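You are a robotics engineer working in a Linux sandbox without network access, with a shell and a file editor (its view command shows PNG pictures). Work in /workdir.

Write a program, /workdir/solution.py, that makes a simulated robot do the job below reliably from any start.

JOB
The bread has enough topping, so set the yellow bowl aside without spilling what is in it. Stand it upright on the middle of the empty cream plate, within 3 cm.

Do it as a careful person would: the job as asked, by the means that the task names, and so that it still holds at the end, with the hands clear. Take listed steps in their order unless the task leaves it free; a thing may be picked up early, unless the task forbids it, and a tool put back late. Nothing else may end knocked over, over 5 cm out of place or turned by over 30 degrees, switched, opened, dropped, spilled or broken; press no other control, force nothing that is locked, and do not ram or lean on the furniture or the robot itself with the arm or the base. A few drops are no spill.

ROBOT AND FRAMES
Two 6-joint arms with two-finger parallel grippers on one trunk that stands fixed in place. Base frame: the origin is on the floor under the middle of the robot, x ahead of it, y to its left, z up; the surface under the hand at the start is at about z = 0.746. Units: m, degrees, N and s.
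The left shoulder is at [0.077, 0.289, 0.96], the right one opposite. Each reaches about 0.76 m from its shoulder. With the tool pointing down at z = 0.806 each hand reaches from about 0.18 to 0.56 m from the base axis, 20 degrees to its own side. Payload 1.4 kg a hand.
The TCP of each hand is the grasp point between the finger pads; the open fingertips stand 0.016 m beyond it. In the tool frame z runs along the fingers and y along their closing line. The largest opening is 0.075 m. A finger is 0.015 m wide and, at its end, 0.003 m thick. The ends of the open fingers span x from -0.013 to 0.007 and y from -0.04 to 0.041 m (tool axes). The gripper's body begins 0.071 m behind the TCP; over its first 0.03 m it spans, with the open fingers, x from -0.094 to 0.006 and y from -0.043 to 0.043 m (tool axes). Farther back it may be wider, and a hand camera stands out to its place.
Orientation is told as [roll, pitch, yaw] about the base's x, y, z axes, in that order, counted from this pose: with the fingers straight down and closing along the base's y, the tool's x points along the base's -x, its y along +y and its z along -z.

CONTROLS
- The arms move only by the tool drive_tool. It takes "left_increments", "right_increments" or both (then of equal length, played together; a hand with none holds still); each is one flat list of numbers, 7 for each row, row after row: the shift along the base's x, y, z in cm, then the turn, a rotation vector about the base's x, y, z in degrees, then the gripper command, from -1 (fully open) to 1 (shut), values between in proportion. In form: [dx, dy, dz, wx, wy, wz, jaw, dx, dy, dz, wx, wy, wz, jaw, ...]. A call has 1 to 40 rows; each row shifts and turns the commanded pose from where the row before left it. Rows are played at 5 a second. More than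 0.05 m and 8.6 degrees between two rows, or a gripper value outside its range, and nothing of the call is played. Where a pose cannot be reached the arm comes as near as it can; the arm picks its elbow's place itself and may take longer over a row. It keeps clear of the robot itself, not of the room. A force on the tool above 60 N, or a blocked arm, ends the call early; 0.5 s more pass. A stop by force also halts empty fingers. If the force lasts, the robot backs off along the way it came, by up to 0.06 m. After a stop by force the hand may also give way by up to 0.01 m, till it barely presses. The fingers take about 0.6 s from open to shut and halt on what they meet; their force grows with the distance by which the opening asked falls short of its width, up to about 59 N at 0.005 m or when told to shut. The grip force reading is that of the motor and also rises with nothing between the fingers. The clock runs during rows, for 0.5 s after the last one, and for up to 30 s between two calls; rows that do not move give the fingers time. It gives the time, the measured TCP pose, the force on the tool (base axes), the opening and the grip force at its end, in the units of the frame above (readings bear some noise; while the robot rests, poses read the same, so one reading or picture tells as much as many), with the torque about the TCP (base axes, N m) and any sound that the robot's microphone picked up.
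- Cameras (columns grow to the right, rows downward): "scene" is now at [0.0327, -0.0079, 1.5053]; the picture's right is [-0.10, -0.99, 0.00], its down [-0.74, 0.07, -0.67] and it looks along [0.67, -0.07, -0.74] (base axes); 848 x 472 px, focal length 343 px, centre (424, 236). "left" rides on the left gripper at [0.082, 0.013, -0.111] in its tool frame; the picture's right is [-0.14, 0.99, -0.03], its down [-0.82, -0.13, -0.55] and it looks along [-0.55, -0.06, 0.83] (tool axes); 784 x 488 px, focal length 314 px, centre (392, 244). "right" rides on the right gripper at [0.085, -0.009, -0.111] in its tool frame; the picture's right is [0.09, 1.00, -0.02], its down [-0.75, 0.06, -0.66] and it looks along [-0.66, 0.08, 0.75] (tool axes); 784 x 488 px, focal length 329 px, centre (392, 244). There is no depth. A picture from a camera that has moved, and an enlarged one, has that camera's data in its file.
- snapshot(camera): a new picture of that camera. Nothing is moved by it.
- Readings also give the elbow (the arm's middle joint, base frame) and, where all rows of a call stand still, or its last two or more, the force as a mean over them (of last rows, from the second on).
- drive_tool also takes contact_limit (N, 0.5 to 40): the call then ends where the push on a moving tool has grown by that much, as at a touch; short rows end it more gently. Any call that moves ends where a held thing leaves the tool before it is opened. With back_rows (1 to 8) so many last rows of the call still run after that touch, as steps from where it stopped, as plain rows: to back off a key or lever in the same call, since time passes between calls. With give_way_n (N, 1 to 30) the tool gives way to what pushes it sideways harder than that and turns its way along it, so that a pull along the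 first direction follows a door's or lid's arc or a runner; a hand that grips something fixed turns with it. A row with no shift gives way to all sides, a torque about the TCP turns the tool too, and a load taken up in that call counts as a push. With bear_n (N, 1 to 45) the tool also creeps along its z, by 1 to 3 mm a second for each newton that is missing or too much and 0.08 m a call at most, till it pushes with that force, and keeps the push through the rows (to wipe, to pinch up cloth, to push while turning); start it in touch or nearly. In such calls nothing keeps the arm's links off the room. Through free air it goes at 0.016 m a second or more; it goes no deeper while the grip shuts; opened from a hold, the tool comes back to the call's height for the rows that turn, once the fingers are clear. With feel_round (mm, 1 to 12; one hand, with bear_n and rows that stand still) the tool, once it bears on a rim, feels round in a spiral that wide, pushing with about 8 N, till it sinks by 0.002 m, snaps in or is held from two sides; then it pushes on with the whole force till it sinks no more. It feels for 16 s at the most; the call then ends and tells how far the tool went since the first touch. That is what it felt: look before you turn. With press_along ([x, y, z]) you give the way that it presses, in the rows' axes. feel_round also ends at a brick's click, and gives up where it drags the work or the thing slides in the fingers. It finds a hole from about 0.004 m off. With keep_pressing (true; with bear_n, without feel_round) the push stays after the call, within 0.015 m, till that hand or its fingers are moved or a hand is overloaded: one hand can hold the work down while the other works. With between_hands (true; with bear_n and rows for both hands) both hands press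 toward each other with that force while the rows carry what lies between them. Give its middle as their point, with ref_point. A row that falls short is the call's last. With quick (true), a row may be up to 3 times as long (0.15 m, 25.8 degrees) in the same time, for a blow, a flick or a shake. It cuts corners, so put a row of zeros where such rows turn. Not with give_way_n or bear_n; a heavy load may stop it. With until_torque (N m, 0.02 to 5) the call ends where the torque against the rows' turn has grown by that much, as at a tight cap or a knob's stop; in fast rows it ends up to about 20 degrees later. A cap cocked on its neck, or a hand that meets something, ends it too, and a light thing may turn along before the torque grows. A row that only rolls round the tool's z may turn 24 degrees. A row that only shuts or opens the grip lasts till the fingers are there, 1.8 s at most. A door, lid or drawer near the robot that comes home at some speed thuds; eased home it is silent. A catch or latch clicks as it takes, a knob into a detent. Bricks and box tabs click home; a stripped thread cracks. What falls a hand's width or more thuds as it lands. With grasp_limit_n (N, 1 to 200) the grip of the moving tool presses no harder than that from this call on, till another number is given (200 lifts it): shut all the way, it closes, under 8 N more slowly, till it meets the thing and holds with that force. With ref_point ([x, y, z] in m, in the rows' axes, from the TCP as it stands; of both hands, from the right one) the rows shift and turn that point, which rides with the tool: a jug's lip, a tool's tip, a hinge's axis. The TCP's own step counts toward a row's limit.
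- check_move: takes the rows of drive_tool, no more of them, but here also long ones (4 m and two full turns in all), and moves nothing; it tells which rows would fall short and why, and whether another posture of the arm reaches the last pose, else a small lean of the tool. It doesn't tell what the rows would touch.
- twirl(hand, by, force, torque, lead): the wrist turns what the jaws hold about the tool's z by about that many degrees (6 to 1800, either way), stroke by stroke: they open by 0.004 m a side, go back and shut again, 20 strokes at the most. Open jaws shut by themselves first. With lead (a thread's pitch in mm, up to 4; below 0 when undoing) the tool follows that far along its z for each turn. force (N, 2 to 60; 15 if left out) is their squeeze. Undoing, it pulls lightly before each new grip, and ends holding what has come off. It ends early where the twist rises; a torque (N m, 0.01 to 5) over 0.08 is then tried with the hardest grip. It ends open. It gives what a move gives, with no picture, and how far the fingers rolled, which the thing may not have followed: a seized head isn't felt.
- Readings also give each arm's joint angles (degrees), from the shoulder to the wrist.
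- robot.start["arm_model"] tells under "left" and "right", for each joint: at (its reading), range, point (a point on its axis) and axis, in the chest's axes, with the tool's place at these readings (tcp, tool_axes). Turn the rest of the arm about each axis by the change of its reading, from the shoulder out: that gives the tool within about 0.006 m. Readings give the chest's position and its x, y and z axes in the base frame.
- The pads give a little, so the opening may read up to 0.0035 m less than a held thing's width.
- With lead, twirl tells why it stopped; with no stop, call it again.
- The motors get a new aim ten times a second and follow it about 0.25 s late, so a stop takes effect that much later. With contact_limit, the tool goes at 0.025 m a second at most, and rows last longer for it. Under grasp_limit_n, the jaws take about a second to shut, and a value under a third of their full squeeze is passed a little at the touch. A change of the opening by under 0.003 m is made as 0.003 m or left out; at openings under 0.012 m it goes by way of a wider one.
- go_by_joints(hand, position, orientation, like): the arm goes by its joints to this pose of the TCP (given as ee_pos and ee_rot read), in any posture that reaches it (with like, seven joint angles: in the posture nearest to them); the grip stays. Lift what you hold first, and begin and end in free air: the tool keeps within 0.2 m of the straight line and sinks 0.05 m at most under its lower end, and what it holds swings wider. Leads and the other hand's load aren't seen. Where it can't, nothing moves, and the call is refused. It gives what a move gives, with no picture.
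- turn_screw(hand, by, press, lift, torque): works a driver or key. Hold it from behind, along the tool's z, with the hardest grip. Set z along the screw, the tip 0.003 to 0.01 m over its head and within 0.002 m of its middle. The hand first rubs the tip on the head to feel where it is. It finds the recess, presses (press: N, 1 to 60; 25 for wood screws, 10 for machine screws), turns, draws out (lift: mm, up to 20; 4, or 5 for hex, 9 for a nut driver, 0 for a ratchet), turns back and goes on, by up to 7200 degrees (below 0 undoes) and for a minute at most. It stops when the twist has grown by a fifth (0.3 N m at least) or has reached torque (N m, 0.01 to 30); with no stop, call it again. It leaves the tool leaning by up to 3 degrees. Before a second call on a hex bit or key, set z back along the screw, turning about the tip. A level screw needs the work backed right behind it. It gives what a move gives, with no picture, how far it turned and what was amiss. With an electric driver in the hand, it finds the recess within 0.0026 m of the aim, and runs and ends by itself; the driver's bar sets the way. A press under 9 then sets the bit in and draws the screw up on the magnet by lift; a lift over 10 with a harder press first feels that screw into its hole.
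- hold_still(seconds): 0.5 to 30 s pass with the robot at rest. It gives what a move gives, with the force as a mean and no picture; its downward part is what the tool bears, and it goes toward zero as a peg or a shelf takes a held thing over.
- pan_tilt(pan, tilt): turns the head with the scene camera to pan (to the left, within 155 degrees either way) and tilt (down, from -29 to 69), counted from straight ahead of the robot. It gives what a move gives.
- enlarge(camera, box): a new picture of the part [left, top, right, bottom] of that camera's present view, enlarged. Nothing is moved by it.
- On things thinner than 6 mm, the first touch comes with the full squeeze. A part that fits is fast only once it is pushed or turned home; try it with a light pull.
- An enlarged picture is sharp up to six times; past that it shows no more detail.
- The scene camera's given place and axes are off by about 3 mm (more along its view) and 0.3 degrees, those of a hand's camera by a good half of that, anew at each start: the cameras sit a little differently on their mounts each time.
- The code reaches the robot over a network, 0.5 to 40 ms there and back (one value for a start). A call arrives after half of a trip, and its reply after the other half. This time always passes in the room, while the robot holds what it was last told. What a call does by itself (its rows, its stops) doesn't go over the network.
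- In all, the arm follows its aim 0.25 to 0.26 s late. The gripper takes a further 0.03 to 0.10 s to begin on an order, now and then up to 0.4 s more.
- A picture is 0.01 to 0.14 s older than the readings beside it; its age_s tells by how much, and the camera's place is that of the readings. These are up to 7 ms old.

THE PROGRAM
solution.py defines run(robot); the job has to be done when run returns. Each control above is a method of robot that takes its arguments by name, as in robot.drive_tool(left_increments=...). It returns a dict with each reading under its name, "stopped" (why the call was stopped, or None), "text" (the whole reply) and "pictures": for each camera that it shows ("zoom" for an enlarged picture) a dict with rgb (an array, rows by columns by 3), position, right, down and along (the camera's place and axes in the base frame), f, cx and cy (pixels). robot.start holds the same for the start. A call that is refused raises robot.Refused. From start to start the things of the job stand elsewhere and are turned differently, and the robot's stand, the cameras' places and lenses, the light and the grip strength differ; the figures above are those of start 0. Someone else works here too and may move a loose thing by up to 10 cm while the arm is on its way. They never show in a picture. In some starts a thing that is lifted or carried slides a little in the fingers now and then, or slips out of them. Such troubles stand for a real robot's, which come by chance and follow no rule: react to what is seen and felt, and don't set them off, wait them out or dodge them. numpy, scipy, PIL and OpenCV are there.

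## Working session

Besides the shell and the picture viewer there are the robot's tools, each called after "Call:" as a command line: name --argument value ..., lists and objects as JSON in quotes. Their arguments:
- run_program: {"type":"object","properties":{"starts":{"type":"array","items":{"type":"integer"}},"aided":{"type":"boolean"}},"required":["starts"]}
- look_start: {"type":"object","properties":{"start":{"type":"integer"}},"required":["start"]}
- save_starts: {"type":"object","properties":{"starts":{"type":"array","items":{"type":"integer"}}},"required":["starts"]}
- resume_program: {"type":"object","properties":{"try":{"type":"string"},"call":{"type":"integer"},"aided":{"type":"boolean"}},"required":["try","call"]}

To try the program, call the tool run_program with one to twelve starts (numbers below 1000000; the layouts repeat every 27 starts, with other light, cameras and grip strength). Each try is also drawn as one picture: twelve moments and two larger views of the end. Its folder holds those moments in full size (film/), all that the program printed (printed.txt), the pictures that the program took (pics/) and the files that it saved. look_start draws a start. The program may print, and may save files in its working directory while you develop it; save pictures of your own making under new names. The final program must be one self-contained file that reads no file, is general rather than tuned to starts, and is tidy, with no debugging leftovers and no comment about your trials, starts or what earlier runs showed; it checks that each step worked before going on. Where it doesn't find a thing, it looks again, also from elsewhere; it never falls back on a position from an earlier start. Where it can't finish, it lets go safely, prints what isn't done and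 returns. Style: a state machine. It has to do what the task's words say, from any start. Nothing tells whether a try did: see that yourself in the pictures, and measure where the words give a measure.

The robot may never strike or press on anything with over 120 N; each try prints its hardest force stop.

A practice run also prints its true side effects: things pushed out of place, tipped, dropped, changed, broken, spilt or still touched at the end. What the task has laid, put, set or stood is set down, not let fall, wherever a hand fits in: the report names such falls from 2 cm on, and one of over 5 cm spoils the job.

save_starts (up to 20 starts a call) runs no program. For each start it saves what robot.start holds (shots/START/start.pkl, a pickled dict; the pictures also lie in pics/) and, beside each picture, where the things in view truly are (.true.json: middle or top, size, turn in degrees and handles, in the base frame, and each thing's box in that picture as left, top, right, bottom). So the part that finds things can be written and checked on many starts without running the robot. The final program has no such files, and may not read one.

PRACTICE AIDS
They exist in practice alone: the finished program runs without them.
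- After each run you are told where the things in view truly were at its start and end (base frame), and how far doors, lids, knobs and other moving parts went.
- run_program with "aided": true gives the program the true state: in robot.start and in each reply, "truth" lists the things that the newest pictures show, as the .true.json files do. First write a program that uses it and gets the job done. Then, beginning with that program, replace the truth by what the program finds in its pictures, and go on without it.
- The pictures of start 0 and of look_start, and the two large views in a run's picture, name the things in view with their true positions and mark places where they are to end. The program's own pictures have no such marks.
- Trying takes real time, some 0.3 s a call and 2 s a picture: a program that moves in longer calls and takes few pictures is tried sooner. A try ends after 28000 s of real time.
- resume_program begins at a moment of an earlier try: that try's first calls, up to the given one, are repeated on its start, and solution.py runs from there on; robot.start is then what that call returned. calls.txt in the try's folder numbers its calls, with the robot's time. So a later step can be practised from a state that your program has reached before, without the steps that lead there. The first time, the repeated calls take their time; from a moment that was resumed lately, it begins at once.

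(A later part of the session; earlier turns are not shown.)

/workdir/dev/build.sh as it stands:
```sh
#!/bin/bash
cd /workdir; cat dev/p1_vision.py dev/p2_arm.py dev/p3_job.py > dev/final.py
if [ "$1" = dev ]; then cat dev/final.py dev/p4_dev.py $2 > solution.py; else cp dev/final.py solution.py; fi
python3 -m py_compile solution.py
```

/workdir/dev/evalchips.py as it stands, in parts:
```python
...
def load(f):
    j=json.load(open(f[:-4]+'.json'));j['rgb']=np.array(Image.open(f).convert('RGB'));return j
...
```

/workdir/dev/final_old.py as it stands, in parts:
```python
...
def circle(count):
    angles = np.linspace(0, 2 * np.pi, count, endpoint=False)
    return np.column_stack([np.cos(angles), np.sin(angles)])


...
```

Call:
run_program --starts '[82,67,62,65,81,87,86,64,85,63]' --aided true

```text
start 82: the program ran to its end; ended at 79 s after 58 calls; force stops 0; side effects: none; picture: runs/029_start82/film.png
truly, at the start (base frame, m): yellow bowl middle [0.433, -0.141, 0.776], turned -28.0 degrees; plate middle [0.545, 0.195, 0.761], turned 9.0 degrees; chocolate chip middle [0.423, -0.125, 0.761], turned -28.0 degrees; chocolate chip middle [0.441, -0.125, 0.761], turned -88.0 degrees; chocolate chip middle [0.411, -0.148, 0.761], turned 37.0 degrees; chocolate chip middle [0.424, -0.179, 0.768], turned -65.0 degrees; chocolate chip middle [0.441, -0.138, 0.761], turned -32.0 degrees; chocolate chip middle [0.429, -0.144, 0.761], turned -117.0 degrees; chocolate chip middle [0.438, -0.175, 0.774], turned 36.0 degrees; chocolate chip middle [0.41, -0.16, 0.761], turned 11.0 degrees; chocolate chip middle [0.426, -0.171, 0.765], turned 43.0 degrees; chocolate chip middle [0.437, -0.155, 0.761], turned 30.0 degrees; chocolate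 chip middle [0.434, -0.167, 0.77], turned 128.0 degrees; chocolate chip middle [0.419, -0.166, 0.761], turned -124.0 degrees; chocolate chip middle [0.451, -0.151, 0.761], turned -67.0 degrees; chocolate chip middle [0.436, -0.163, 0.76], turned -68.0 degrees
truly, at the end (base frame, m): yellow bowl middle [0.552, 0.199, 0.787], turned 34.0 degrees; plate middle [0.55, 0.194, 0.761], turned 9.0 degrees; chocolate chip middle [0.543, 0.213, 0.771], turned -19.0 degrees; chocolate chip middle [0.534, 0.196, 0.771], turned 40.0 degrees; pink bowl middle [0.568, 0.655, 0.776], turned -69.0 degrees; chocolate chip middle [0.556, 0.208, 0.771], turned 37.0 degrees; chocolate chip middle [0.533, 0.18, 0.772], turned 105.0 degrees; chocolate chip middle [0.554, 0.194, 0.771], turned -59.0 degrees; chocolate chip middle [0.571, 0.216, 0.771], turned 11.0 degrees; chocolate chip middle [0.565, 0.201, 0.771], turned 119.0 degrees; chocolate chip middle [0.545, 0.177, 0.772], turned 77.0 degrees; chocolate chip middle [0.574, 0.206, 0.773], turned -110.0 degrees
SCENARIO bowl (0.07, 0.07)
The bowl stands 35.3 cm from the plate's middle.
The bowl is not where it was.
The bowl stands 35.4 cm from the plate's middle.
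The bowl stands 0.4 cm from the plate's middle.
Done: the bowl stands upright on the middle of the plate, and no spill is seen.

start 67: the program ran to its end; ended at 60 s after 50 calls; force stops 0; side effects: none; picture: runs/029_start67/film.png
truly, at the start (base frame, m): yellow bowl middle [0.437, -0.121, 0.769], turned -6.0 degrees; plate middle [0.588, 0.194, 0.754], turned 48.0 degrees; chocolate chip middle [0.421, -0.11, 0.753], turned -6.0 degrees; chocolate chip middle [0.439, -0.103, 0.753], turned -65.0 degrees; chocolate chip middle [0.443, -0.159, 0.761], turned -43.0 degrees; chocolate chip middle [0.443, -0.115, 0.753], turned -10.0 degrees; chocolate chip middle [0.435, -0.125, 0.753], turned -95.0 degrees; chocolate chip middle [0.423, -0.146, 0.754], turned 34.0 degrees; chocolate chip middle [0.442, -0.151, 0.758], turned 66.0 degrees; chocolate chip middle [0.454, -0.15, 0.767], turned 58.0 degrees; chocolate chip middle [0.42, -0.135, 0.754], turned 59.0 degrees; chocolate chip middle [0.434, -0.149, 0.754], turned -102.0 degrees; chocolate chip middle [0.447, -0.144, 0.763], turned 150.0 degrees; chocolate chip middle [0.458, -0.123, 0.754], turned -45.0 degrees; chocolate chip middle [0.446, -0.132, 0.753], turned 52.0 degrees; chocolate chip middle [0.458, -0.133, 0.756], turned -120.0 degrees
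truly, at the end (base frame, m): yellow bowl middle [0.593, 0.192, 0.779], turned 38.0 degrees; plate middle [0.588, 0.194, 0.754], turned 48.0 degrees; pink bowl middle [0.578, 0.685, 0.769], turned -109.0 degrees
SCENARIO bowl (0.02, -0.02)
The bowl stands 34.8 cm from the plate's middle.
The bowl stands 0.6 cm from the plate's middle.
Done: the bowl stands upright on the middle of the plate, and no spill is seen.

start 62: the program ran to its end; ended at 62 s after 57 calls; force stops 0; side effects: chip bowl was pushed out of place; picture: runs/029_start62/film.png
truly, at the start (base frame, m): yellow bowl middle [0.557, -0.059, 0.777], turned 45.0 degrees; plate middle [0.561, 0.158, 0.761], turned 154.0 degrees; chocolate chip middle [0.572, -0.044, 0.761], turned 6.0 degrees; chocolate chip middle [0.537, -0.083, 0.762], turned 101.0 degrees; chocolate chip middle [0.571, -0.059, 0.761], turned 103.0 degrees
truly, at the end (base frame, m): yellow bowl middle [0.569, 0.157, 0.787], turned 53.0 degrees; plate middle [0.561, 0.158, 0.761], turned 154.0 degrees; pink bowl middle [0.562, 0.672, 0.777], turned -65.0 degrees
SCENARIO plate (-0.07, 0.07)
The bowl stands 21.7 cm from the plate's middle.
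The plate has been moved.
The bowl stands 1.0 cm from the plate's middle.
Done: the bowl stands upright on the middle of the plate, and no spill is seen.

start 65: the program ran to its end; ended at 111 s after 93 calls; force stops 0; side effects: none; picture: runs/029_start65/film.png
truly, at the start (base frame, m): yellow bowl middle [0.515, -0.135, 0.783], turned 15.0 degrees; plate middle [0.531, 0.13, 0.768], turned -71.0 degrees; chocolate chip middle [0.497, -0.13, 0.768], turned 15.0 degrees; chocolate chip middle [0.505, -0.155, 0.768], turned 80.0 degrees; chocolate chip middle [0.512, -0.164, 0.768], turned 55.0 degrees; chocolate chip middle [0.51, -0.118, 0.768], turned -44.0 degrees; chocolate chip middle [0.515, -0.139, 0.768], turned -73.0 degrees; chocolate chip middle [0.519, -0.128, 0.768], turned 12.0 degrees; chocolate chip middle [0.523, -0.163, 0.768], turned -80.0 degrees; chocolate chip middle [0.534, -0.153, 0.777], turned 172.0 degrees; chocolate chip middle [0.531, -0.161, 0.772], turned 87.0 degrees; chocolate chip middle [0.528, -0.142, 0.768], turned 73.0 degrees; chocolate chip middle [0.535, -0.168, 0.775], turned -21.0 degrees; chocolate chip middle [0.543, -0.156, 0.781], turned 80.0 degrees; chocolate chip middle [0.533, -0.149, 0.767], turned -25.0 degrees; chocolate chip middle [0.54, -0.139, 0.771], turned -99.0 degrees
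truly, at the end (base frame, m): yellow bowl middle [0.535, 0.132, 0.794], turned 45.0 degrees; plate middle [0.531, 0.13, 0.768], turned -71.0 degrees
SCENARIO plate (0.0, -0.1)
The bowl stands 26.5 cm from the plate's middle.
The plate has been moved.
The bowl stands 25.7 cm from the plate's middle.
The bowl stands 0.8 cm from the plate's middle.
Done: the bowl stands upright on the middle of the plate, and no spill is seen.

start 81: the program ran to its end; ended at 70 s after 54 calls; force stops 0; side effects: none; picture: runs/029_start81/film.png
truly, at the start (base frame, m): yellow bowl middle [0.645, -0.184, 0.771], turned 133.0 degrees; plate middle [0.603, 0.014, 0.756], turned -97.0 degrees; chocolate chip middle [0.637, -0.184, 0.755], turned 130.0 degrees; chocolate chip middle [0.637, -0.161, 0.758], turned 19.0 degrees; chocolate chip middle [0.645, -0.17, 0.755], turned -169.0 degrees; chocolate chip middle [0.651, -0.15, 0.769], turned -162.0 degrees; chocolate chip middle [0.65, -0.202, 0.755], turned 133.0 degrees; chocolate chip middle [0.649, -0.182, 0.755], turned 45.0 degrees; chocolate chip middle [0.652, -0.16, 0.765], turned -70.0 degrees; chocolate chip middle [0.649, -0.162, 0.755], turned 93.0 degrees; chocolate chip middle [0.65, -0.148, 0.759], turned -46.0 degrees; chocolate chip middle [0.665, -0.151, 0.763], turned 97.0 degrees; chocolate chip middle [0.669, -0.204, 0.756], turned -170.0 degrees; chocolate chip middle [0.668, -0.184, 0.756], turned -162.0 degrees; chocolate chip middle [0.666, -0.164, 0.756], turned 38.0 degrees; chocolate chip middle [0.672, -0.174, 0.756], turned 173.0 degrees
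truly, at the end (base frame, m): yellow bowl middle [0.607, 0.016, 0.781], turned 110.0 degrees; plate middle [0.603, 0.014, 0.756], turned -97.0 degrees
SCENARIO plate (-0.035, 0.02)
The bowl stands 20.1 cm from the plate's middle.
The plate has been moved.
The bowl stands 0.7 cm from the plate's middle.
Done: the bowl stands upright on the middle of the plate, and no spill is seen.

start 87: the program ran to its end; ended at 112 s after 90 calls; force stops 0; side effects: none; picture: runs/029_start87/film.png
truly, at the start (base frame, m): yellow bowl middle [0.535, -0.277, 0.772], turned 151.0 degrees; plate middle [0.599, 0.022, 0.757], turned -177.0 degrees; chocolate chip middle [0.53, -0.242, 0.77], turned -144.0 degrees; chocolate chip middle [0.528, -0.24, 0.76], turned -28.0 degrees; chocolate chip middle [0.544, -0.239, 0.764], turned 114.0 degrees; chocolate chip middle [0.534, -0.251, 0.766], turned -52.0 degrees; chocolate chip middle [0.531, -0.254, 0.756], turned 111.0 degrees; chocolate chip middle [0.545, -0.293, 0.756], turned 151.0 degrees; chocolate chip middle [0.548, -0.251, 0.757], turned 56.0 degrees
truly, at the end (base frame, m): yellow bowl middle [0.599, 0.025, 0.782], turned 73.0 degrees; plate middle [0.595, 0.022, 0.757], turned -176.0 degrees
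SCENARIO off (-0.055, 0.0)
The bowl stands 30.6 cm from the plate's middle.
The bowl stands 3.0 cm from the plate's middle.
The bowl stands 0.8 cm from the plate's middle.
Done: the bowl stands upright on the middle of the plate, and no spill is seen.

start 86: the program ran to its end; ended at 158 s after 132 calls; force stops 0; side effects: none; picture: runs/029_start86/film.png
truly, at the start (base frame, m): yellow bowl middle [0.516, -0.128, 0.777], turned 135.0 degrees; plate middle [0.529, 0.233, 0.762], turned 14.0 degrees; chocolate chip middle [0.521, -0.093, 0.775], turned -160.0 degrees; chocolate chip middle [0.535, -0.094, 0.769], turned 98.0 degrees; chocolate chip middle [0.507, -0.104, 0.765], turned 21.0 degrees; chocolate chip middle [0.522, -0.103, 0.771], turned -69.0 degrees; chocolate chip middle [0.503, -0.14, 0.762], turned 76.0 degrees; chocolate chip middle [0.521, -0.146, 0.762], turned 135.0 degrees; chocolate chip middle [0.515, -0.113, 0.762], turned -167.0 degrees; chocolate chip middle [0.536, -0.107, 0.762], turned 40.0 degrees; chocolate chip middle [0.54, -0.147, 0.763], turned -168.0 degrees; chocolate chip middle [0.543, -0.116, 0.762], turned 175.0 degrees; chocolate chip middle [0.538, -0.127, 0.762], turned -160.0 degrees
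truly, at the end (base frame, m): yellow bowl middle [0.535, 0.228, 0.788], turned 85.0 degrees; plate middle [0.53, 0.233, 0.762], turned 16.0 degrees; chocolate chip middle [0.541, 0.239, 0.772], turned 43.0 degrees; chocolate chip middle [0.532, 0.227, 0.772], turned 82.0 degrees; chocolate chip middle [0.55, 0.241, 0.775], turned -78.0 degrees; chocolate chip middle [0.529, 0.215, 0.772], turned 21.0 degrees; chocolate chip middle [0.544, 0.228, 0.772], turned 102.0 degrees; chocolate chip middle [0.56, 0.246, 0.772], turned 149.0 degrees; chocolate chip middle [0.552, 0.231, 0.772], turned 9.0 degrees; chocolate chip middle [0.542, 0.217, 0.772], turned 14.0 degrees; chocolate chip middle [0.532, 0.204, 0.772], turned 83.0 degrees; chocolate chip middle [0.562, 0.236, 0.772], turned -58.0 degrees; chocolate chip middle [0.55, 0.221, 0.773], turned -129.0 degrees; chocolate chip middle [0.562, 0.224, 0.773], turned -69.0 degrees; chocolate chip middle [0.539, 0.198, 0.774], turned 144.0 degrees; chocolate chip middle [0.547, 0.206, 0.773], turned 123.0 degrees
SCENARIO off (0.0, 0.07)
The bowl stands 36.0 cm from the plate's middle.
The bowl stands 30.0 cm from the plate's middle.
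The bowl stands 5.5 cm from the plate's middle.
The bowl stands 1.0 cm from the plate's middle.
Done: the bowl stands upright on the middle of the plate, and no spill is seen.

start 64: the program ran to its end; ended at 123 s after 95 calls; force stops 0; side effects: none; picture: runs/029_start64/film.png
truly, at the start (base frame, m): yellow bowl middle [0.54, -0.081, 0.772], turned -166.0 degrees; plate middle [0.677, 0.199, 0.756], turned -104.0 degrees; chocolate chip middle [0.513, -0.059, 0.769], turned -101.0 degrees; chocolate chip middle [0.516, -0.077, 0.759], turned 80.0 degrees; chocolate chip middle [0.522, -0.063, 0.766], turned -10.0 degrees; chocolate chip middle [0.521, -0.047, 0.764], turned 157.0 degrees; chocolate chip middle [0.523, -0.067, 0.756], turned 154.0 degrees; chocolate chip middle [0.527, -0.074, 0.756], turned -108.0 degrees; chocolate chip middle [0.536, -0.089, 0.756], turned -170.0 degrees; chocolate chip middle [0.54, -0.077, 0.756], turned 105.0 degrees; chocolate chip middle [0.545, -0.099, 0.756], turned 135.0 degrees; chocolate chip middle [0.544, -0.052, 0.757], turned -126.0 degrees; chocolate chip middle [0.551, -0.061, 0.757], turned -101.0 degrees; chocolate chip middle [0.558, -0.086, 0.756], turned -166.0 degrees; chocolate chip middle [0.569, -0.07, 0.757], turned -109.0 degrees
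truly, at the end (base frame, m): yellow bowl middle [0.677, 0.194, 0.782], turned 64.0 degrees; plate middle [0.677, 0.199, 0.756], turned -104.0 degrees
SCENARIO drop 3
The bowl stands 31.1 cm from the plate's middle.
The bowl stands 30.6 cm from the plate's middle.
The bowl stands 0.5 cm from the plate's middle.
Done: the bowl stands upright on the middle of the plate, and no spill is seen.

start 85: the program ran to its end; ended at 181 s after 117 calls; force stops 0; side effects: none; picture: runs/029_start85/film.png
truly, at the start (base frame, m): yellow bowl middle [0.476, -0.155, 0.776], turned -175.0 degrees; plate middle [0.624, 0.153, 0.76], turned 164.0 degrees; chocolate chip middle [0.453, -0.13, 0.773], turned -110.0 degrees; chocolate chip middle [0.462, -0.119, 0.767], turned 148.0 degrees; chocolate chip middle [0.458, -0.126, 0.761], turned 66.0 degrees; chocolate chip middle [0.461, -0.135, 0.77], turned -18.0 degrees; chocolate chip middle [0.473, -0.127, 0.76], turned 90.0 degrees; chocolate chip middle [0.461, -0.139, 0.76], turned 145.0 degrees; chocolate chip middle [0.484, -0.127, 0.761], turned -135.0 degrees; chocolate chip middle [0.464, -0.146, 0.76], turned -117.0 degrees; chocolate chip middle [0.49, -0.138, 0.76], turned -110.0 degrees; chocolate chip middle [0.477, -0.151, 0.76], turned 97.0 degrees; chocolate chip middle [0.471, -0.162, 0.76], turned -178.0 degrees; chocolate chip middle [0.506, -0.149, 0.761], turned -118.0 degrees; chocolate chip middle [0.493, -0.163, 0.76], turned -175.0 degrees; chocolate chip middle [0.478, -0.173, 0.76], turned 126.0 degrees
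truly, at the end (base frame, m): yellow bowl middle [0.621, 0.147, 0.786], turned 33.0 degrees; plate middle [0.624, 0.153, 0.76], turned 164.0 degrees; pink bowl middle [0.526, 0.651, 0.776], turned -91.0 degrees
SCENARIO blind 0
The bowl stands 34.2 cm from the plate's middle.
The bowl stands 31.3 cm from the plate's middle.
The bowl stands 0.6 cm from the plate's middle.
The bowl is in place, but 3 of its chips seem to be spilled.

start 63: the program ran to its end; ended at 64 s after 48 calls; force stops 0; side effects: none; picture: runs/029_start63/film.png
truly, at the start (base frame, m): yellow bowl middle [0.576, -0.148, 0.776], turned 138.0 degrees; plate middle [0.511, 0.203, 0.761], turned 53.0 degrees; chocolate chip middle [0.579, -0.113, 0.774], turned -157.0 degrees; chocolate chip middle [0.711, 0.02, 0.778], turned -159.0 degrees; chocolate chip middle [0.722, 0.02, 0.78], turned -140.0 degrees; chocolate chip middle [0.726, 0.028, 0.779], turned 124.0 degrees; chocolate chip middle [0.717, -0.005, 0.779], turned 91.0 degrees; chocolate chip middle [0.739, 0.062, 0.766], turned 134.0 degrees; chocolate chip middle [0.598, -0.146, 0.761], turned -157.0 degrees; chocolate chip middle [0.742, 0.037, 0.778], turned 104.0 degrees
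truly, at the end (base frame, m): yellow bowl middle [0.527, -0.085, 0.776], turned 78.0 degrees; plate middle [0.511, 0.203, 0.761], turned 53.0 degrees; pink bowl middle [0.516, 0.678, 0.776], turned -141.0 degrees
SCENARIO quit 3
The bowl stands 35.6 cm from the plate's middle.
Not done: the bowl is not confirmed on the middle of the plate; test.
```

```bash
cd /workdir && python3 dev/brief.py '029*'; grep -v "chips same\|HELD" runs/029_start62/log.txt | cut -c1-170 | sed -n 10,60p
```

```text
029_start62
   l(1,15,15)>15T sk2.5,2.8,-0. PIN z777t1!3/14d14 z808t3d16 z802t1!1/14d10 z809t1d10 z811t1d11 ALI z811t1 z811t1d11 z818t1d10 ALI z818t1 LOW z792t1d10 td5:[2,0,11] WIT z787t0
029_start63
   r(1,60,15)>0F sk-0.9,-3.3,-0.4 PIN z777t1!5/14d18 z802t2d18 z812t4d17 GIV td19:[3,1,11] WIT z776t0
029_start64
   r(1,90,22)>0F sk1.3,0.8,-0.4 PIN z772t2!4/14d13 z803t2d14 z807t2d14 LOW z789t2d13 td9:[6,5,12] WIT z772t0
   l(1,90,22)>22T sk-1.7,-2.4,0.2 PIN z773t2d18 z800t2d18 z803t4d19 z811t4d19 z813t3d19 ALI z813t3 LOW z802t3d18 td8:[4,-2,12] WIT z782t0
029_start65
   r(-1,30,15)>15T sk1.,-0.5,-0.2 PIN z784t1!3/14d13 z810t2d14 z823t1d14 z822t1d14 ALI z822t1 RED z821t1d14 z811t2d14 z814t1d14 LOW z798t1d14 td8:[7,3,11] WIT z783t0
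   r(1,30,22)>22T sk-1.,-0.9,0.5 PIN z784t1!8/14d14 z809t2d15 z821t1d14 z821t1d14 ALI z821t1 LOW z808t2d13 td7:[6,3,12] WIT z794t0
029_start67
   l(-1,15,15)>15T sk1.4,-4.1,0.5 PIN z770t2!4/14d15 z795t2d15 z799t1d15 z800t1d15 z810t1d15 ALI z810t1 LOW z795t1d14 td8:[6,-2,11] WIT z779t0
029_start81
   r(1,60,22)>22T sk-0.8,-0.1,0.3 PIN z772t1d14 z798t2d15 z796t2d14 z808t1d14 ALI z808t1 z806t2d14 z808t1d14 ALI z808t1 LOW z791t1d14 td6:[1,3,10] WIT z781t0
029_start82
   l(-1,30,15)>15T sk0.,0.,0. WIT
   l(-1,30,15)>15T sk-2.3,2.9,-0. PIN z777t1!4/14d16 z802t5d17 z806t2d16 z808t1d17 z812t1d16 ALI z812t1 LOW z801t0d16 td8:[6,-3,10] WIT z787t0
029_start85
    z776t0
   r(1,120,15)>0F sk-0.6,3.,0.7 PIN z776t0d18 z801t3d19 z803t7d18 LOW z784t6d18 td5:[5,3,10] WIT z776t0 z776t0
   l(1,75,15)>15T sk-1.,-1.1,0. PIN z776t1!7/14d16 z805t1d17 z805t3d17 z812t2d17 z817t2d17 ALI z817t2 LOW z800t2d16 td8:[2,-2,12] WIT z786t0 z786t0 z786t0
029_start86
   r(1,60,15)>0F sk1.,1.9,0.1 PIN z778t1!5/14d14 z804t1d15 z806t3d15 LOW z789t2d14 td7:[7,4,11] WIT z777t0
   l(1,90,22)>22T sk-0.7,-1.4,-0. PIN z777t1!8/14d15 z810t2d16 z813t2d16 z815t2d16 z816t2d16 ALI z816t2 LOW z808t2d16 td10:[9,0,11] WIT z794t13!1/14
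   l(-1,60,15)>15T sk0.9,-1.9,-0.3 PIN z793t9d14 z813t2d14 z814t2d14 ALI z814t2 LOW z806t1d14 td10:[8,-2,13] WIT z788t0
029_start87
   r(1,105,22)>22T sk-1.,-0.2,0.3 PIN z772t1!1/12d15 z803t2d16 z803t2d16 z810t1d15 z811t1d15 ALI z811t1 LOW z793t1!7/14d14 td6:[3,4,11] WIT z787t9!7/14
   r(1,45,22)>22T sk-1.8,-1.1,0.5 PIN z783t1!7/14d12 z804t3d14 z810t1d13 ALI z810t1 LOW z796t0d13 td7:[3,1,11] WIT z782t0
  #6 enlarge scene |  bowl [557, -59, 777] t0 y45.0
      plate_rims [562, 154, 774] t0.2 s0.94/1.00
PLAN
   PLAN left Grip(side=1, around=15, swing=15) put 15 place [492, 224, 765] True table 0.755 heap [20, -4, 0]
APPROACH
  #7 17.9 l n32 p [502, -14, 874] lag [2, 3, 4] F [-6, 5, 0] gap 0.0309 0.1 q [49, 61, 79, -74] 
  #8 snapshot left |  bowl [557, -59, 777] t0 y45.0 | plate [561, 158, 761] t0 y154.0
      find_bowl [555, -72, 813] t3.5 s0.82/0.92
  #9 19.8 l n6 p [501, -31, 840] lag [2, 3, 1] F [0, 1, 0] gap 0.0309 0.0 q [55, 52, 77, -74] 
  #10 snapshot left |  bowl [557, -59, 777] t0 y45.0 | plate [561, 158, 761] t0 y154.0
      find_bowl [553, -69, 810] t0.0 s0.82/0.91
  #11 21.9 l n7 p [503, -47, 799] lag [0, 2, 4] F [-5, 5, 2] gap 0.0309 0.1 q [54, 47, 77, -73] 
  #12 22.8 l n2 p [504, -49, 798] lag [1, 2, 6] F [-4, 3, 2] gap 0.0309 0.0 q [53, 46, 77, -73] 
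  #13 snapshot left |  bowl [557, -59, 777] t0 y45.0 | plate [561, 158, 761] t0 y154.0
      find_bowl [552, -71, 809] t0.3 s0.88/0.89
  #14 23.9 l n2 p [504, -54, 798] lag [3, -1, 9] F [0, 0, 2] gap 0.0309 0.1 q [53, 46, 77, -72] 
  #15 24.8 l n2 p [498, -49, 784] lag [-1, 1, -2] F [4, -2, 0] gap 0.0309 0.0 q [56, 44, 77, -72] 
  #16 25.9 l n3 p [502, -51, 793] lag [0, 1, 0] F [-4, 3, 0] gap 0.0309 0.1 q [54, 45, 77, -72] 
   SKEW [ 2.5  2.8 -0. ] table 0.7589
PINCH
  #17 26.9 l n1 p [502, -51, 796] lag [0, 0, 2] F [-5, 4, -1] gap 0.021 0.0 q [54, 46, 77, -72] 
  #18 27.7 l n1 p [502, -51, 795] lag [1, 0, 1] F [-8, 6, 0] gap 0.0129 0.1 q [54, 46, 77, -72] 
  #19 29.2 l n4 p [503, -52, 796] lag [2, 0, 2] F [-3, 2, 0] gap 0.0051 26.5 q [54, 46, 77, -72] 
  #20 snapshot left |  bowl [557, -68, 777] t1 y37.0 | plate [561, 158, 761] t0 y154.0
      find_bowl [553, -80, 810] t1.3 s0.77/0.78
CARRY
  #21 31.3 l n7 p [497, -48, 818] lag [-7, 3, -17] F [0, -1, -3] gap 0.0051 25.3 q [51, 52, 76, -73] 
  #22 32.5 l n3 p [499, -49, 830] lag [-5, 1, -14] F [0, -2, -2] gap 0.0051 25.7 q [49, 53, 76, -73] 
  #23 snapshot left |  bowl [550, -68, 808] t3 y35.0 | plate [561, 158, 761] t0 y154.0
      find_bowl [548, -76, 843] t3.3 s0.76/0.78
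CARRY
  #24 35.3 l n8 p [472, 47, 824] lag [-5, 1, -10] F [4, -3, -2] gap 0.0042 26.9 q [89, 34, 76, -73] 
  #25 snapshot left |  bowl [527, 32, 802] t1 y38.0 | plate [561, 158, 761] t0 y154.0
      find_bowl [525, 25, 834] t1.1 s0.80/0.80
CARRY
  #26 37.3 l n7 p [448, 138, 831] lag [-5, 0, -8] F [4, -2, -2] gap 0.0042 25.8 q [107, 28, 75, -73] 
  #27 snapshot left |  bowl [505, 129, 809] t1 y47.0 | plate [561, 158, 761] t0 y154.0
      find_bowl [504, 125, 840] t1.7 s0.80/0.80
CARRY
  #28 39.4 l n7 p [430, 223, 832] lag [-5, -2, -7] F [4, -1, -2] gap 0.0042 26.6 q [118, 25, 75, -73] 
  #29 snapshot left |  bowl [487, 223, 811] t1 y59.0 | plate [561, 158, 761] t0 y154.0
      find_bowl [487, 222, 842] t1.8 s0.79/0.80
ALIGN
  #30 snapshot left |  bowl [487, 223, 811] t1 y59.0 | plate [561, 158, 761] t0 y154.0
      find_bowl [487, 222, 842] t1.8 s0.79/0.80
  #31 snapshot scene |  bowl [487, 223, 811] t1 y59.0 | plate [561, 158, 761] t0 y154.0
  #32 enlarge scene |  bowl [487, 223, 811] t1 y59.0 | plate [561, 158, 761] t0 y154.0
      plate_rims [562, 154, 774] t0.3 s0.66/0.72
      plate_rims 
CARRY
  #33 40.9 l n2 p [424, 224, 833] lag [-4, 0, -6] F [3, -2, -2] gap 0.0042 26.7 q [120, 25, 75, -73] 
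```

```bash
cd /workdir && cat > dev/chipplot.py <<'EOF'
import sys,pickle,re,numpy as np,cv2
from PIL import Image
rows=[]
for d in sys.argv[1:]:
    A=pickle.load(open('/workdir/runs/'+d+'/rec.pkl','rb'));R=[r for r in A if r['fn']=='chips'];B={r['n']:r for r in A if r['fn']=='find_bowl'}
    T=[]
    for r in R[:22]:
        im=np.full((150,150,3),255,np.uint8);cv2.circle(im,(75,75),72,(200,160,0),1);cv2.circle(im,(75,75),40,(220,220,220),1)
        for c in r['C']: cv2.circle(im,(int(75+1.2*c[0]),int(75-1.2*c[1])),7,(int(np.clip((c[2]+16)*20,0,255)),0,0),-1)
        if r['n'] in B and 'yellow bowl' in B[r['n']]['truth']:
            b=B[r['n']]['truth']['yellow bowl'];v=B[r['n']]['tcp']-b['centre'];a=np.arctan2(v[1],v[0])-np.radians(b['yaw']);cv2.circle(im,(int(75+68*np.cos(a)),int(75-68*np.sin(a))),5,(0,0,255),-1)
        cv2.putText(im,f"{r['n']}{r['state'][:3]} {len(r['C'])}+{len(r['out'])}",(2,10),0,0.35,(0,120,0));T.append(im)
    T+=[np.full((150,150,3),255,np.uint8)]*(-len(T)%11)
    rows+=[np.hstack(T[i:i+11]) for i in range(0,len(T),11)]
Image.fromarray(np.vstack(rows)).save('/tmp/m.png')
EOF
python3 dev/chipplot.py 029_start62 028_start60 028_start39 028_start61
```

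```text
(no output)
```

View /tmp/m.png

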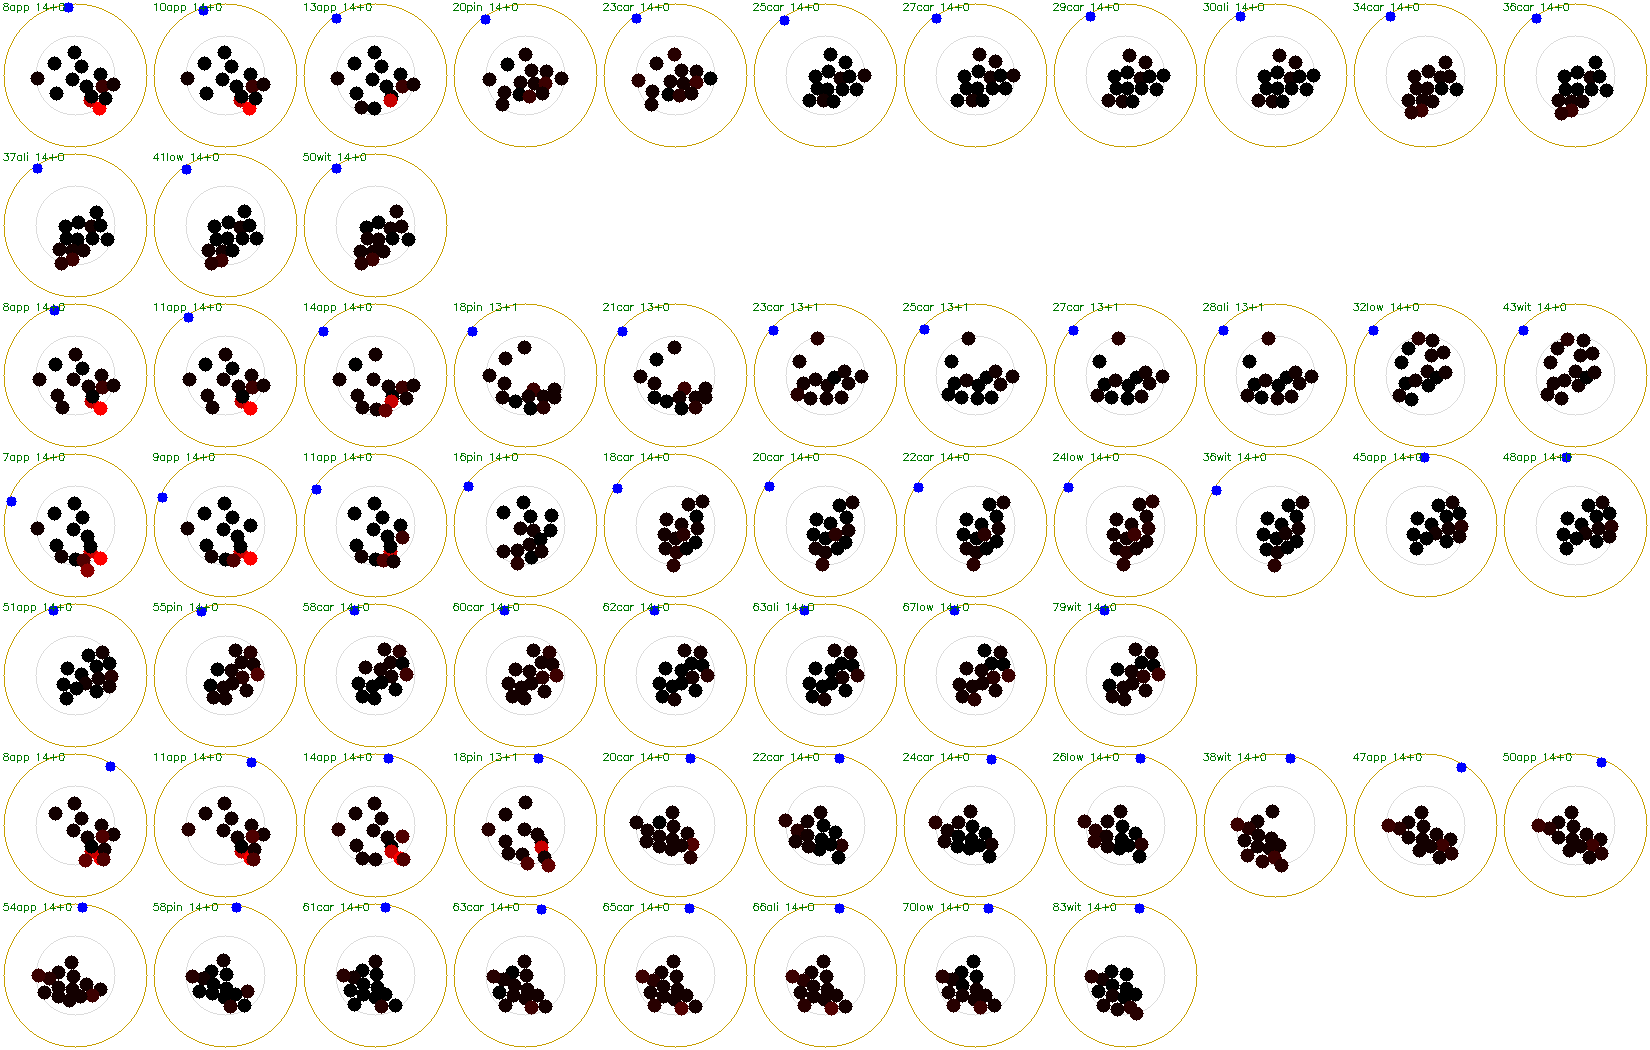

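```bash
cd /workdir && cat dev/exp_cycles.py dev/mk_cycles.sh dev/recount.py; ls runs; for r in runs/01[5-9]* runs/02[0-3]*; do echo $r $(grep -h "^SQUEEZE\|^_PLAN\|^_SET\|^_CASES\|^_VAR" $r/solution.py | cut -c1-150); done
```

```text
import json,os
print=lambda *a:None
def run(robot):
    global SQUEEZE,PINCH_DEPTH,WALL_SLOPE
    rng=np.random.default_rng(int(abs(robot.start['pictures']['scene']['position'][0])*1e6)+int.from_bytes(os.urandom(3),'big'))
    heard=[]
    class Spy:
        start=robot.start;Refused=robot.Refused
        def __getattr__(s,n):
            def g(**k):
                r=getattr(robot,n)(**k)
                if 'heard' in r['text']: heard.append(r['text'].count('thud'))
                Spy.last=r
                if 'right_grip_force' in r: Spy.force=r['right_grip_force'];Spy.t=r['time']
                return r
            return g
    job=Job(Spy());job.survey();h=job.hand=job.hands[1];job.grip=Grip(-15,-35,-1);c0=job.clearance;job.approach()
    mem=[np.zeros((0,4))];out=open('cycles.jsonl','w')
    def look(pinched):
        v=h.look();T=Spy.last['truth'];b=[t for t in T if t['name']=='yellow bowl'][0];Rz=turn(b['yaw']*UP)
        C=np.array([[*((np.array(t['centre'])-b['centre'])@Rz*1000),t['yaw']-b['yaw']] for t in T if 'chip' in t['name'] and apart(t['centre'],b['centre'])<0.05 and t['centre'][2]>b['centre'][2]-0.02]).reshape(-1,4)
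        D=C[:,None]-mem[0][None];same=((np.linalg.norm(D[...,:3],axis=2)<4.5)&(np.abs((D[...,3]+180)%360-180)<20)).any(1);mem[0]=np.vstack([C,mem[0]])[:42]
        e=Dish(np.array(b['centre'])+0.025*UP+look.bias,UP)
        f=find_bowl(v,e,0.05,0.03,15,h.position if pinched else None) or e
        if not pinched: look.bias=f.rim-0.025*UP-b['centre']
        d=h.position-f.rim;hd=sum(heard);heard.clear()
        return f,dict(same=int(same.sum()),n=len(C),gap=h.gap,F=Spy.force,tilt=b['tilt'],yaw=b['yaw'],ang=float((np.degrees(np.arctan2(d[1],d[0]))-b['yaw'])%360),depth=float(-d@f.axis),axis=(f.axis@h.rotation).round(3).tolist(),rim=(-d@h.rotation).round(4).tolist(),heard=hd,t=Spy.t)
    look.bias=np.zeros(3);home=np.array([0.50,-0.16,0]);sw=-15
    for i in range(CYCLES):
        cfg=draw_cfg(rng,i);SQUEEZE,PINCH_DEPTH,WALL_SLOPE=cfg['F'],cfg['depth'],cfg['slope']
        R=dict(cfg=cfg);bowl,R['open']=look(False);bowl.axis=UP;job.bowl=bowl;g=job.grip=Grip(cfg['swing'],-25,-1)
        try:
            p,r=g.pose(h,bowl);p=p+cfg.get('dx',0)*r[:,0];h.glide(p-0.003*UP,r,rest=1);h.trim(p,0.003)
            for o in cfg.get('closing',(0.02,0.011)): h.set_opening(o,1)
            h.set_opening(0);R['shut']=dict(R['open'],gap=h.gap,F=Spy.force,depth=float(bowl.rim[2]-h.position[2]))
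            a=rng.uniform(-12,12);to=Dish(bowl.rim+capped(home-flat(bowl.rim)+flat(rng.uniform(-.03,.03,3)),0.06),UP);q,r2=Grip(cfg['swing'],-25+a,-1).pose(h,to);z=h.position[2]
            h.glide(h.position+0.045*UP,rest=0);h.glide(flat(q)+(z+0.042)*UP,r2);_,R['up']=look(True)
            h.glide(flat(q)+(z-0.008)*UP)
            h.set_opening(0.014,2);h.set_opening(0.036,2)
        except Interrupted as e:
            R['lost']=str(e)[:80]
        if 'lost' in R or R['up']['heard'] or R['up']['same']<0.5*R['up']['n']:
            h.glide(h.position+0.08*UP);h.opening=0.036;job.survey();v=job.head_view(0,54);v.hide(outline(v,BOWL_RINGS,job.bowl),1)
            R['chips']=[c.round(3).tolist() for c in find_chips(v,job.middle(0.004),0.5) if c0.at(c)>0.012];R['bowl']=job.bowl.rim.round(3).tolist()
            out.write(json.dumps(R)+'\n');out.flush()
            job.grip=Grip(-15,-25,-1);PINCH_DEPTH=0.007
            if len(R['chips'])>8 or job.approach()!=job.pinch: break
        else: out.write(json.dumps(R)+'\n');out.flush()
    h.glide(h.position+0.08*UP);h.park();robot.pan_tilt(pan=90,tilt=-20)
#!/bin/bash
cd /workdir; dev/build.sh; cat dev/exp_cycles.py >> solution.py; cat >> solution.py; python3 -m py_compile solution.py
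import sys,glob,json,os;sys.path.insert(0,'/workdir/dev')
from rec import *
def V(f):
    j=json.load(open(f[:-4]+'.json'));j['rgb']=np.array(Image.open(f).convert('RGB'));return F.View(j)
ims=[];E=[]
for pat in sys.argv[1:]:
  for d in sorted(glob.glob(f'/workdir/runs/{pat}')):
    fs=sorted(glob.glob(d+'/pics/*.png'),key=lambda f:int(os.path.basename(f).split('_')[0]))[3:]
    sc=[f for f,p,n in zip(fs[1:],fs,fs[2:]+['right']) if 'scene' in f and 'zoom' in p and 'right' in n]
    mid=np.array([0.55,0,0.756]);v0=V(fs[0]);base=F.find_chips(v0,mid,0.6)
    ev=[(i,r) for i,l in enumerate(open(d+'/cycles.jsonl')) for r in [json.loads(l)] if 'chips' in r];assert len(ev)==len(sc),(len(ev),len(sc))
    known=list(base)
    for (i,r),f in zip(ev,sc):
        v=V(f);v.hide(F.outline(v,F.BOWL_RINGS,F.Dish(np.array(r['bowl']),F.UP)),1)
        C=[c for c in F.find_chips(v,mid,0.6) if 0.3<c[0]<1.05 and -0.62<c[1]<0.5];new=[c for c in C if min(F.apart(c,k) for k in known)>0.012 and v0.sample(v0.rgb,v0.project(c[None,None])).mean()>0.6*v0.white];known+=C
        near=sum(F.apart(c,r['bowl'])<0.1 for c in new)
        E.append((r['shut']['depth']*1000,f"{d[-8:]}:{i} F{r['shut']['F']:.0f} sw{r['cfg']['swing']} n{r['open']['n']}",f"->{r['up']['depth']*1000:.0f} n{r['up']['n']} h{r['up']['heard']}" if 'up' in r else 'LOST',len(new)-near,near))
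for e in sorted(E): print(f'd{e[0]:.0f}',*e[1:3],f'   OUT {e[3]}+{e[4]}' if e[3]+e[4] else '')
002_start0
003_start1
003_start10
003_start11
003_start12
003_start2
003_start3
003_start4
003_start5
003_start6
003_start7
003_start8
003_start9
004_start0
005_start4
006_start0
006_start3
006_start7
007_start3
007_start4
008_start4
009_start4
010_start4
011_start4
012_start4
013_start0
013_start31
014_start29
014_start33
014_start36
015_start33
015_start36
016_start33
017_start33
018_start33
019_start33
020_start33
021_start3
021_start30
021_start57
021_start84
022_start111
022_start138
022_start30
022_start84
023_start111
023_start138
023_start30
023_start84
024_start0
024_start1
024_start2
024_start5
025_start1
025_start2
025_start3
025_start6
025_start7
025_start8
026_start10
026_start11
026_start12
026_start13
026_start27
026_start28
026_start30
026_start32
026_start33
026_start34
026_start35
026_start9
027_start13
027_start7
028_start10
028_start37
028_start38
028_start39
028_start40
028_start54
028_start55
028_start56
028_start58
028_start59
028_start60
028_start61
029_start62
029_start63
029_start64
029_start65
029_start67
029_start81
029_start82
029_start85
029_start86
029_start87
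runs/015_start33 SQUEEZE = 20 # N
runs/015_start36 SQUEEZE = 20 # N
runs/016_start33 SQUEEZE = 20 # N SQUEEZE=5
runs/017_start33 SQUEEZE = 20 # N SQUEEZE=20
runs/018_start33 SQUEEZE = 20 # N SQUEEZE=20
runs/019_start33 SQUEEZE = 20 # N SQUEEZE=200
runs/020_start33 SQUEEZE = 20 # N SQUEEZE=12
runs/021_start3 SQUEEZE = 20 # N
runs/021_start30 SQUEEZE = 20 # N
runs/021_start57 SQUEEZE = 20 # N
runs/021_start84 SQUEEZE = 20 # N
runs/022_start111 SQUEEZE = 20 # N
runs/022_start138 SQUEEZE = 20 # N
runs/022_start30 SQUEEZE = 20 # N
runs/022_start84 SQUEEZE = 20 # N
runs/023_start111 SQUEEZE = 20 # N
runs/023_start138 SQUEEZE = 20 # N
runs/023_start30 SQUEEZE = 20 # N
runs/023_start84 SQUEEZE = 20 # N
```

```bash
cd /workdir && python3 - <<'EOF'
import json,glob,numpy as np
E=[];N=0
for f in sorted(glob.glob('runs/02[123]*/cycles.jsonl')):
    for i,l in enumerate(open(f)):
        r=json.loads(l);N+=1
        if 'lost' in r: E.append((r['shut']['F'],f"d{r['shut']['depth']*1000:.0f} g{r['shut']['gap']*1000:.1f} LOST"))
        elif r['up']['same']<0.5*r['up']['n'] or r['up']['heard']:
            u=r['up'];E.append((r['shut']['F'],f"d{r['shut']['depth']*1000:.0f} g{r['shut']['gap']*1000:.1f}>d{u['depth']*1000:.0f} g{u['gap']*1000:.1f} {u['same']}/{u['n']} h{u['heard']} t{u['tilt']}"))
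print(N,len(E))
E.sort();L=[f'F{e[0]:.0f} {e[1]}'.ljust(46) for e in E]
for i in range(0,len(L),3): print(*L[i:i+3])
EOF
```

```text
760 164
F6 d7 g5.2>d8 g4.9 0/7 h0 t2                   F7 d12 g5.3 LOST                               F7 d6 g4.3>d6 g4.3 0/14 h0 t2                 
F9 d6 g5.0 LOST                                F9 d13 g5.3>d11 g5.1 1/4 h0 t2                 F9 d6 g4.3 LOST                               
F9 d11 g4.8>d8 g4.5 0/13 h0 t3                 F9 d5 g3.5 LOST                                F10 d3 g4.3 LOST                              
F10 d3 g3.7 LOST                               F10 d12 g5.4 LOST                              F10 d4 g3.4>d4 g3.1 0/14 h0 t2                
F11 d13 g6.2>d17 g5.6 2/14 h0 t7               F12 d5 g4.0>d7 g4.0 1/6 h0 t4                  F13 d6 g3.8>d6 g3.7 0/9 h0 t1                 
F13 d12 g4.4 LOST                              F13 d11 g4.3 LOST                              F13 d12 g5.3 LOST                             
F14 d10 g5.0 LOST                              F14 d11 g5.2>d11 g5.2 3/7 h0 t2                F14 d7 g4.1 LOST                              
F14 d13 g5.9>d14 g5.5 0/7 h0 t5                F14 d5 g3.6 LOST                               F14 d11 g4.3 LOST                             
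F14 d3 g4.0 LOST                               F14 d6 g4.3>d-12 g2.8 0/14 h0 t3               F14 d5 g3.3>d4 g3.1 0/14 h0 t3                
F15 d1 g3.9 LOST                               F15 d5 g4.6 LOST                               F15 d8 g4.7>d12 g4.7 2/6 h0 t4                
F15 d13 g4.4 LOST                              F15 d4 g3.5 LOST                               F15 d5 g4.7 LOST                              
F16 d11 g4.3 LOST                              F17 d9 g5.7>d16 g5.7 2/13 h0 t5                F17 d8 g5.6>d16 g5.3 4/14 h0 t8               
F18 d12 g4.4>d13 g4.0 1/11 h0 t1               F18 d12 g5.6>d15 g5.3 1/14 h0 t5               F18 d1 g3.1>d2 g3.1 1/14 h0 t3                
F18 d9 g5.1>d9 g5.1 3/8 h0 t4                  F18 d12 g5.0>d12 g5.0 0/14 h0 t6               F18 d13 g4.8>d10 g3.8 0/14 h0 t2              
F18 d13 g5.8>d12 g4.4 0/14 h0 t2               F18 d13 g5.3>d12 g5.3 1/14 h0 t4               F18 d13 g5.3>d13 g5.0 2/14 h0 t1              
F18 d16 g5.9>d15 g5.6 4/14 h0 t3               F18 d11 g6.0>d16 g5.7 1/13 h0 t7               F18 d12 g4.8>d10 g4.7 0/9 h0 t1               
F18 d12 g6.0>d15 g5.7 2/14 h0 t6               F18 d13 g4.8>d16 g4.8 2/9 h0 t2                F18 d13 g6.0>d17 g5.9 1/14 h0 t7              
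F18 d15 g5.7>d15 g5.4 0/13 h0 t5               F19 d10 g5.3>d15 g5.3 2/14 h0 t4               F19 d11 g4.3>d11 g4.3 0/14 h0 t2              
F19 d14 g5.1>d7 g4.8 1/8 h0 t2                 F19 d16 g5.3>d18 g5.3 0/12 h0 t2               F19 d12 g4.4>d11 g4.2 0/6 h0 t4               
F19 d12 g4.7>d11 g4.7 0/14 h0 t2               F19 d13 g5.9>d11 g5.6 1/14 h0 t4               F19 d11 g4.2>d7 g3.4 1/14 h0 t3               
F19 d13 g6.0>d12 g5.7 0/12 h0 t6               F19 d4 g3.8>d-1 g2.5 0/5 h0 t4                 F19 d8 g4.7>d8 g4.3 4/14 h0 t3                
F19 d6 g3.5>d3 g3.3 0/5 h4 t1                  F19 d11 g4.0>d6 g3.1 1/10 h0 t3                F19 d10 g4.3>d9 g4.3 0/14 h0 t4               
F19 d12 g5.7>d10 g5.5 0/6 h0 t5                F19 d16 g5.1>d12 g4.2 3/14 h0 t2               F19 d2 g3.7>d4 g3.7 0/14 h0 t2                
F19 d9 g5.7>d15 g5.7 0/14 h0 t5                F20 d4 g3.0>d-2 g2.7 0/14 h0 t2                F20 d4 g5.0 LOST                              
F20 d4 g3.5 LOST                               F20 d8 g4.5>d3 g3.3 0/13 h3 t4                 F20 d1 g4.0>d-6 g3.3 0/6 h0 t3                
F20 d14 g4.8>d12 g4.5 3/13 h0 t1               F20 d13 g5.4>d12 g5.1 2/14 h1 t3               F20 d6 g4.2>d1 g3.5 0/5 h1 t3                 
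F20 d7 g4.5>d4 g4.2 0/14 h0 t4                 F22 d17 g8.1>d17 g7.5 1/14 h0 t8               F22 d15 g5.3>d15 g4.7 1/14 h0 t5              
F22 d5 g3.8>d6 g3.4 0/6 h0 t2                  F22 d6 g4.2>d5 g4.0 1/5 h2 t6                  F23 d15 g5.9>d15 g5.6 6/14 h0 t5              
F23 d3 g3.8>d-4 g3.2 0/9 h2 t1                 F24 d6 g3.7>d8 g3.5 1/7 h0 t3                  F26 d14 g4.2>d13 g4.0 0/6 h0 t2               
F29 d15 g5.3>d15 g5.0 1/14 h0 t3               F29 d11 g4.9>d13 g4.6 2/14 h0 t2               F29 d9 g6.0>d14 g5.5 0/10 h0 t6               
F29 d15 g5.5>d17 g5.3 0/8 h0 t4                F30 d14 g5.3>d17 g5.3 1/10 h0 t3               F30 d12 g5.3>d12 g4.7 1/14 h0 t2              
F30 d12 g5.3>d14 g5.1 1/9 h0 t2                F30 d10 g3.5>d9 g3.5 2/14 h0 t0                F30 d10 g4.7>d12 g4.7 0/13 h0 t3              
F30 d13 g4.6>d12 g4.3 4/14 h0 t3               F30 d13 g5.9>d18 g5.9 6/14 h0 t4               F30 d15 g4.8>d18 g4.8 0/8 h0 t2               
F30 d9 g4.7>d14 g4.7 0/12 h0 t4                F30 d14 g5.4>d13 g5.0 2/14 h0 t2               F30 d11 g4.2>d10 g3.9 6/14 h0 t1              
F30 d13 g8.7>d15 g6.6 0/6 h0 t6                F30 d14 g5.1>d19 g5.1 1/7 h0 t3                F30 d16 g5.3>d15 g5.3 0/13 h0 t2              
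F30 d12 g5.7>d19 g5.4 1/8 h0 t5                F30 d12 g5.3>d17 g5.1 1/7 h0 t4                F30 d13 g6.0>d16 g5.5 4/14 h0 t7              
F30 d11 g4.8>d14 g4.8 3/14 h0 t4               F30 d12 g4.6>d12 g4.4 3/14 h0 t2               F30 d12 g5.9>d20 g5.7 0/14 h0 t7              
F30 d14 g4.4>d8 g4.4 3/7 h0 t3                 F30 d16 g6.1>d17 g5.6 0/14 h0 t5               F30 d16 g4.8>d18 g4.8 0/9 h0 t2               
F30 d9 g4.0>d5 g2.9 0/9 h0 t1                  F30 d10 g4.4>d12 g4.4 0/8 h0 t2                F30 d12 g4.8>d7 g3.3 2/12 h0 t3               
F30 d17 g5.5>d14 g5.1 3/14 h0 t3               F30 d17 g6.1>d18 g5.6 0/14 h0 t2               F31 d14 g4.0>d14 g4.0 1/11 h0 t1              
F34 d17 g7.1>d20 g6.6 1/14 h0 t4               F37 d12 g6.9>d20 g6.3 5/13 h0 t7               F38 d14 g7.8>d22 g7.5 3/14 h0 t5              
F38 d13 g6.2>d15 g5.4 3/14 h0 t4               F41 d17 g6.2>d15 g5.8 2/14 h0 t7               F42 d15 g6.8>d16 g6.0 6/13 h0 t8              
F44 d12 g6.2>d12 g5.9 0/14 h0 t10              F46 d9 g4.7>d15 g4.7 4/14 h0 t5                F47 d13 g6.6>d19 g5.7 2/13 h0 t7              
F48 d14 g6.0>d18 g5.7 1/14 h0 t6               F48 d11 g5.7>d20 g5.7 1/5 h0 t4                F48 d16 g5.9>d16 g5.9 1/14 h0 t4              
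F50 d16 g6.5>d19 g5.9 0/10 h0 t5               F50 d17 g6.2>d15 g5.3 0/13 h0 t4               F51 d14 g5.3>d19 g5.3 0/5 h0 t6               
F51 d13 g4.8>d8 g4.6 2/9 h0 t3                 F51 d11 g5.0>d16 g4.7 0/3 h0 t5                F51 d11 g6.1>d20 g6.0 0/14 h0 t8              
F51 d12 g5.3>d14 g4.7 2/14 h0 t4               F52 d17 g6.3>d20 g5.7 0/10 h0 t5               F52 d12 g5.6>d17 g5.0 2/14 h0 t6              
F52 d10 g5.5>d16 g5.0 0/14 h0 t7               F52 d12 g5.7>d17 g5.1 0/12 h0 t4               F53 d17 g5.9>d11 g5.3 1/13 h0 t3              
F54 d14 g5.6>d15 g5.3 0/14 h0 t4               F54 d9 g4.2>d3 g3.9 0/12 h0 t2                 F54 d16 g5.4>d12 g4.7 2/14 h0 t2              
F54 d11 g4.1>d11 g3.7 2/12 h0 t7               F54 d15 g5.6>d14 g5.3 1/14 h0 t4               F54 d16 g5.1>d14 g4.8 1/14 h0 t2              
F56 d13 g6.2>d20 g5.7 1/12 h0 t8               F57 d14 g5.5>d16 g4.8 2/14 h0 t4               F58 d13 g4.2>d6 g3.9 0/10 h0 t2               
F58 d10 g5.0>d14 g4.7 1/14 h0 t3               F58 d11 g4.3>d9 g4.0 4/11 h0 t3                F58 d14 g5.3>d10 g5.0 1/5 h0 t3               
F59 d14 g4.6>d15 g4.6 1/12 h0 t1               F59 d14 g5.7>d17 g5.4 1/6 h0 t6                F59 d9 g3.3>d8 g2.9 1/9 h2 t2                 
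F59 d6 g3.7>d5 g3.5 0/14 h1 t6                 F59 d3 g4.0>d2 g3.7 0/14 h0 t4                 F59 d12 g4.6>d10 g4.6 0/14 h0 t1              
F59 d7 g3.5>d7 g3.3 0/8 h2 t2                  F59 d16 g5.1>d21 g5.1 1/9 h0 t3               
```

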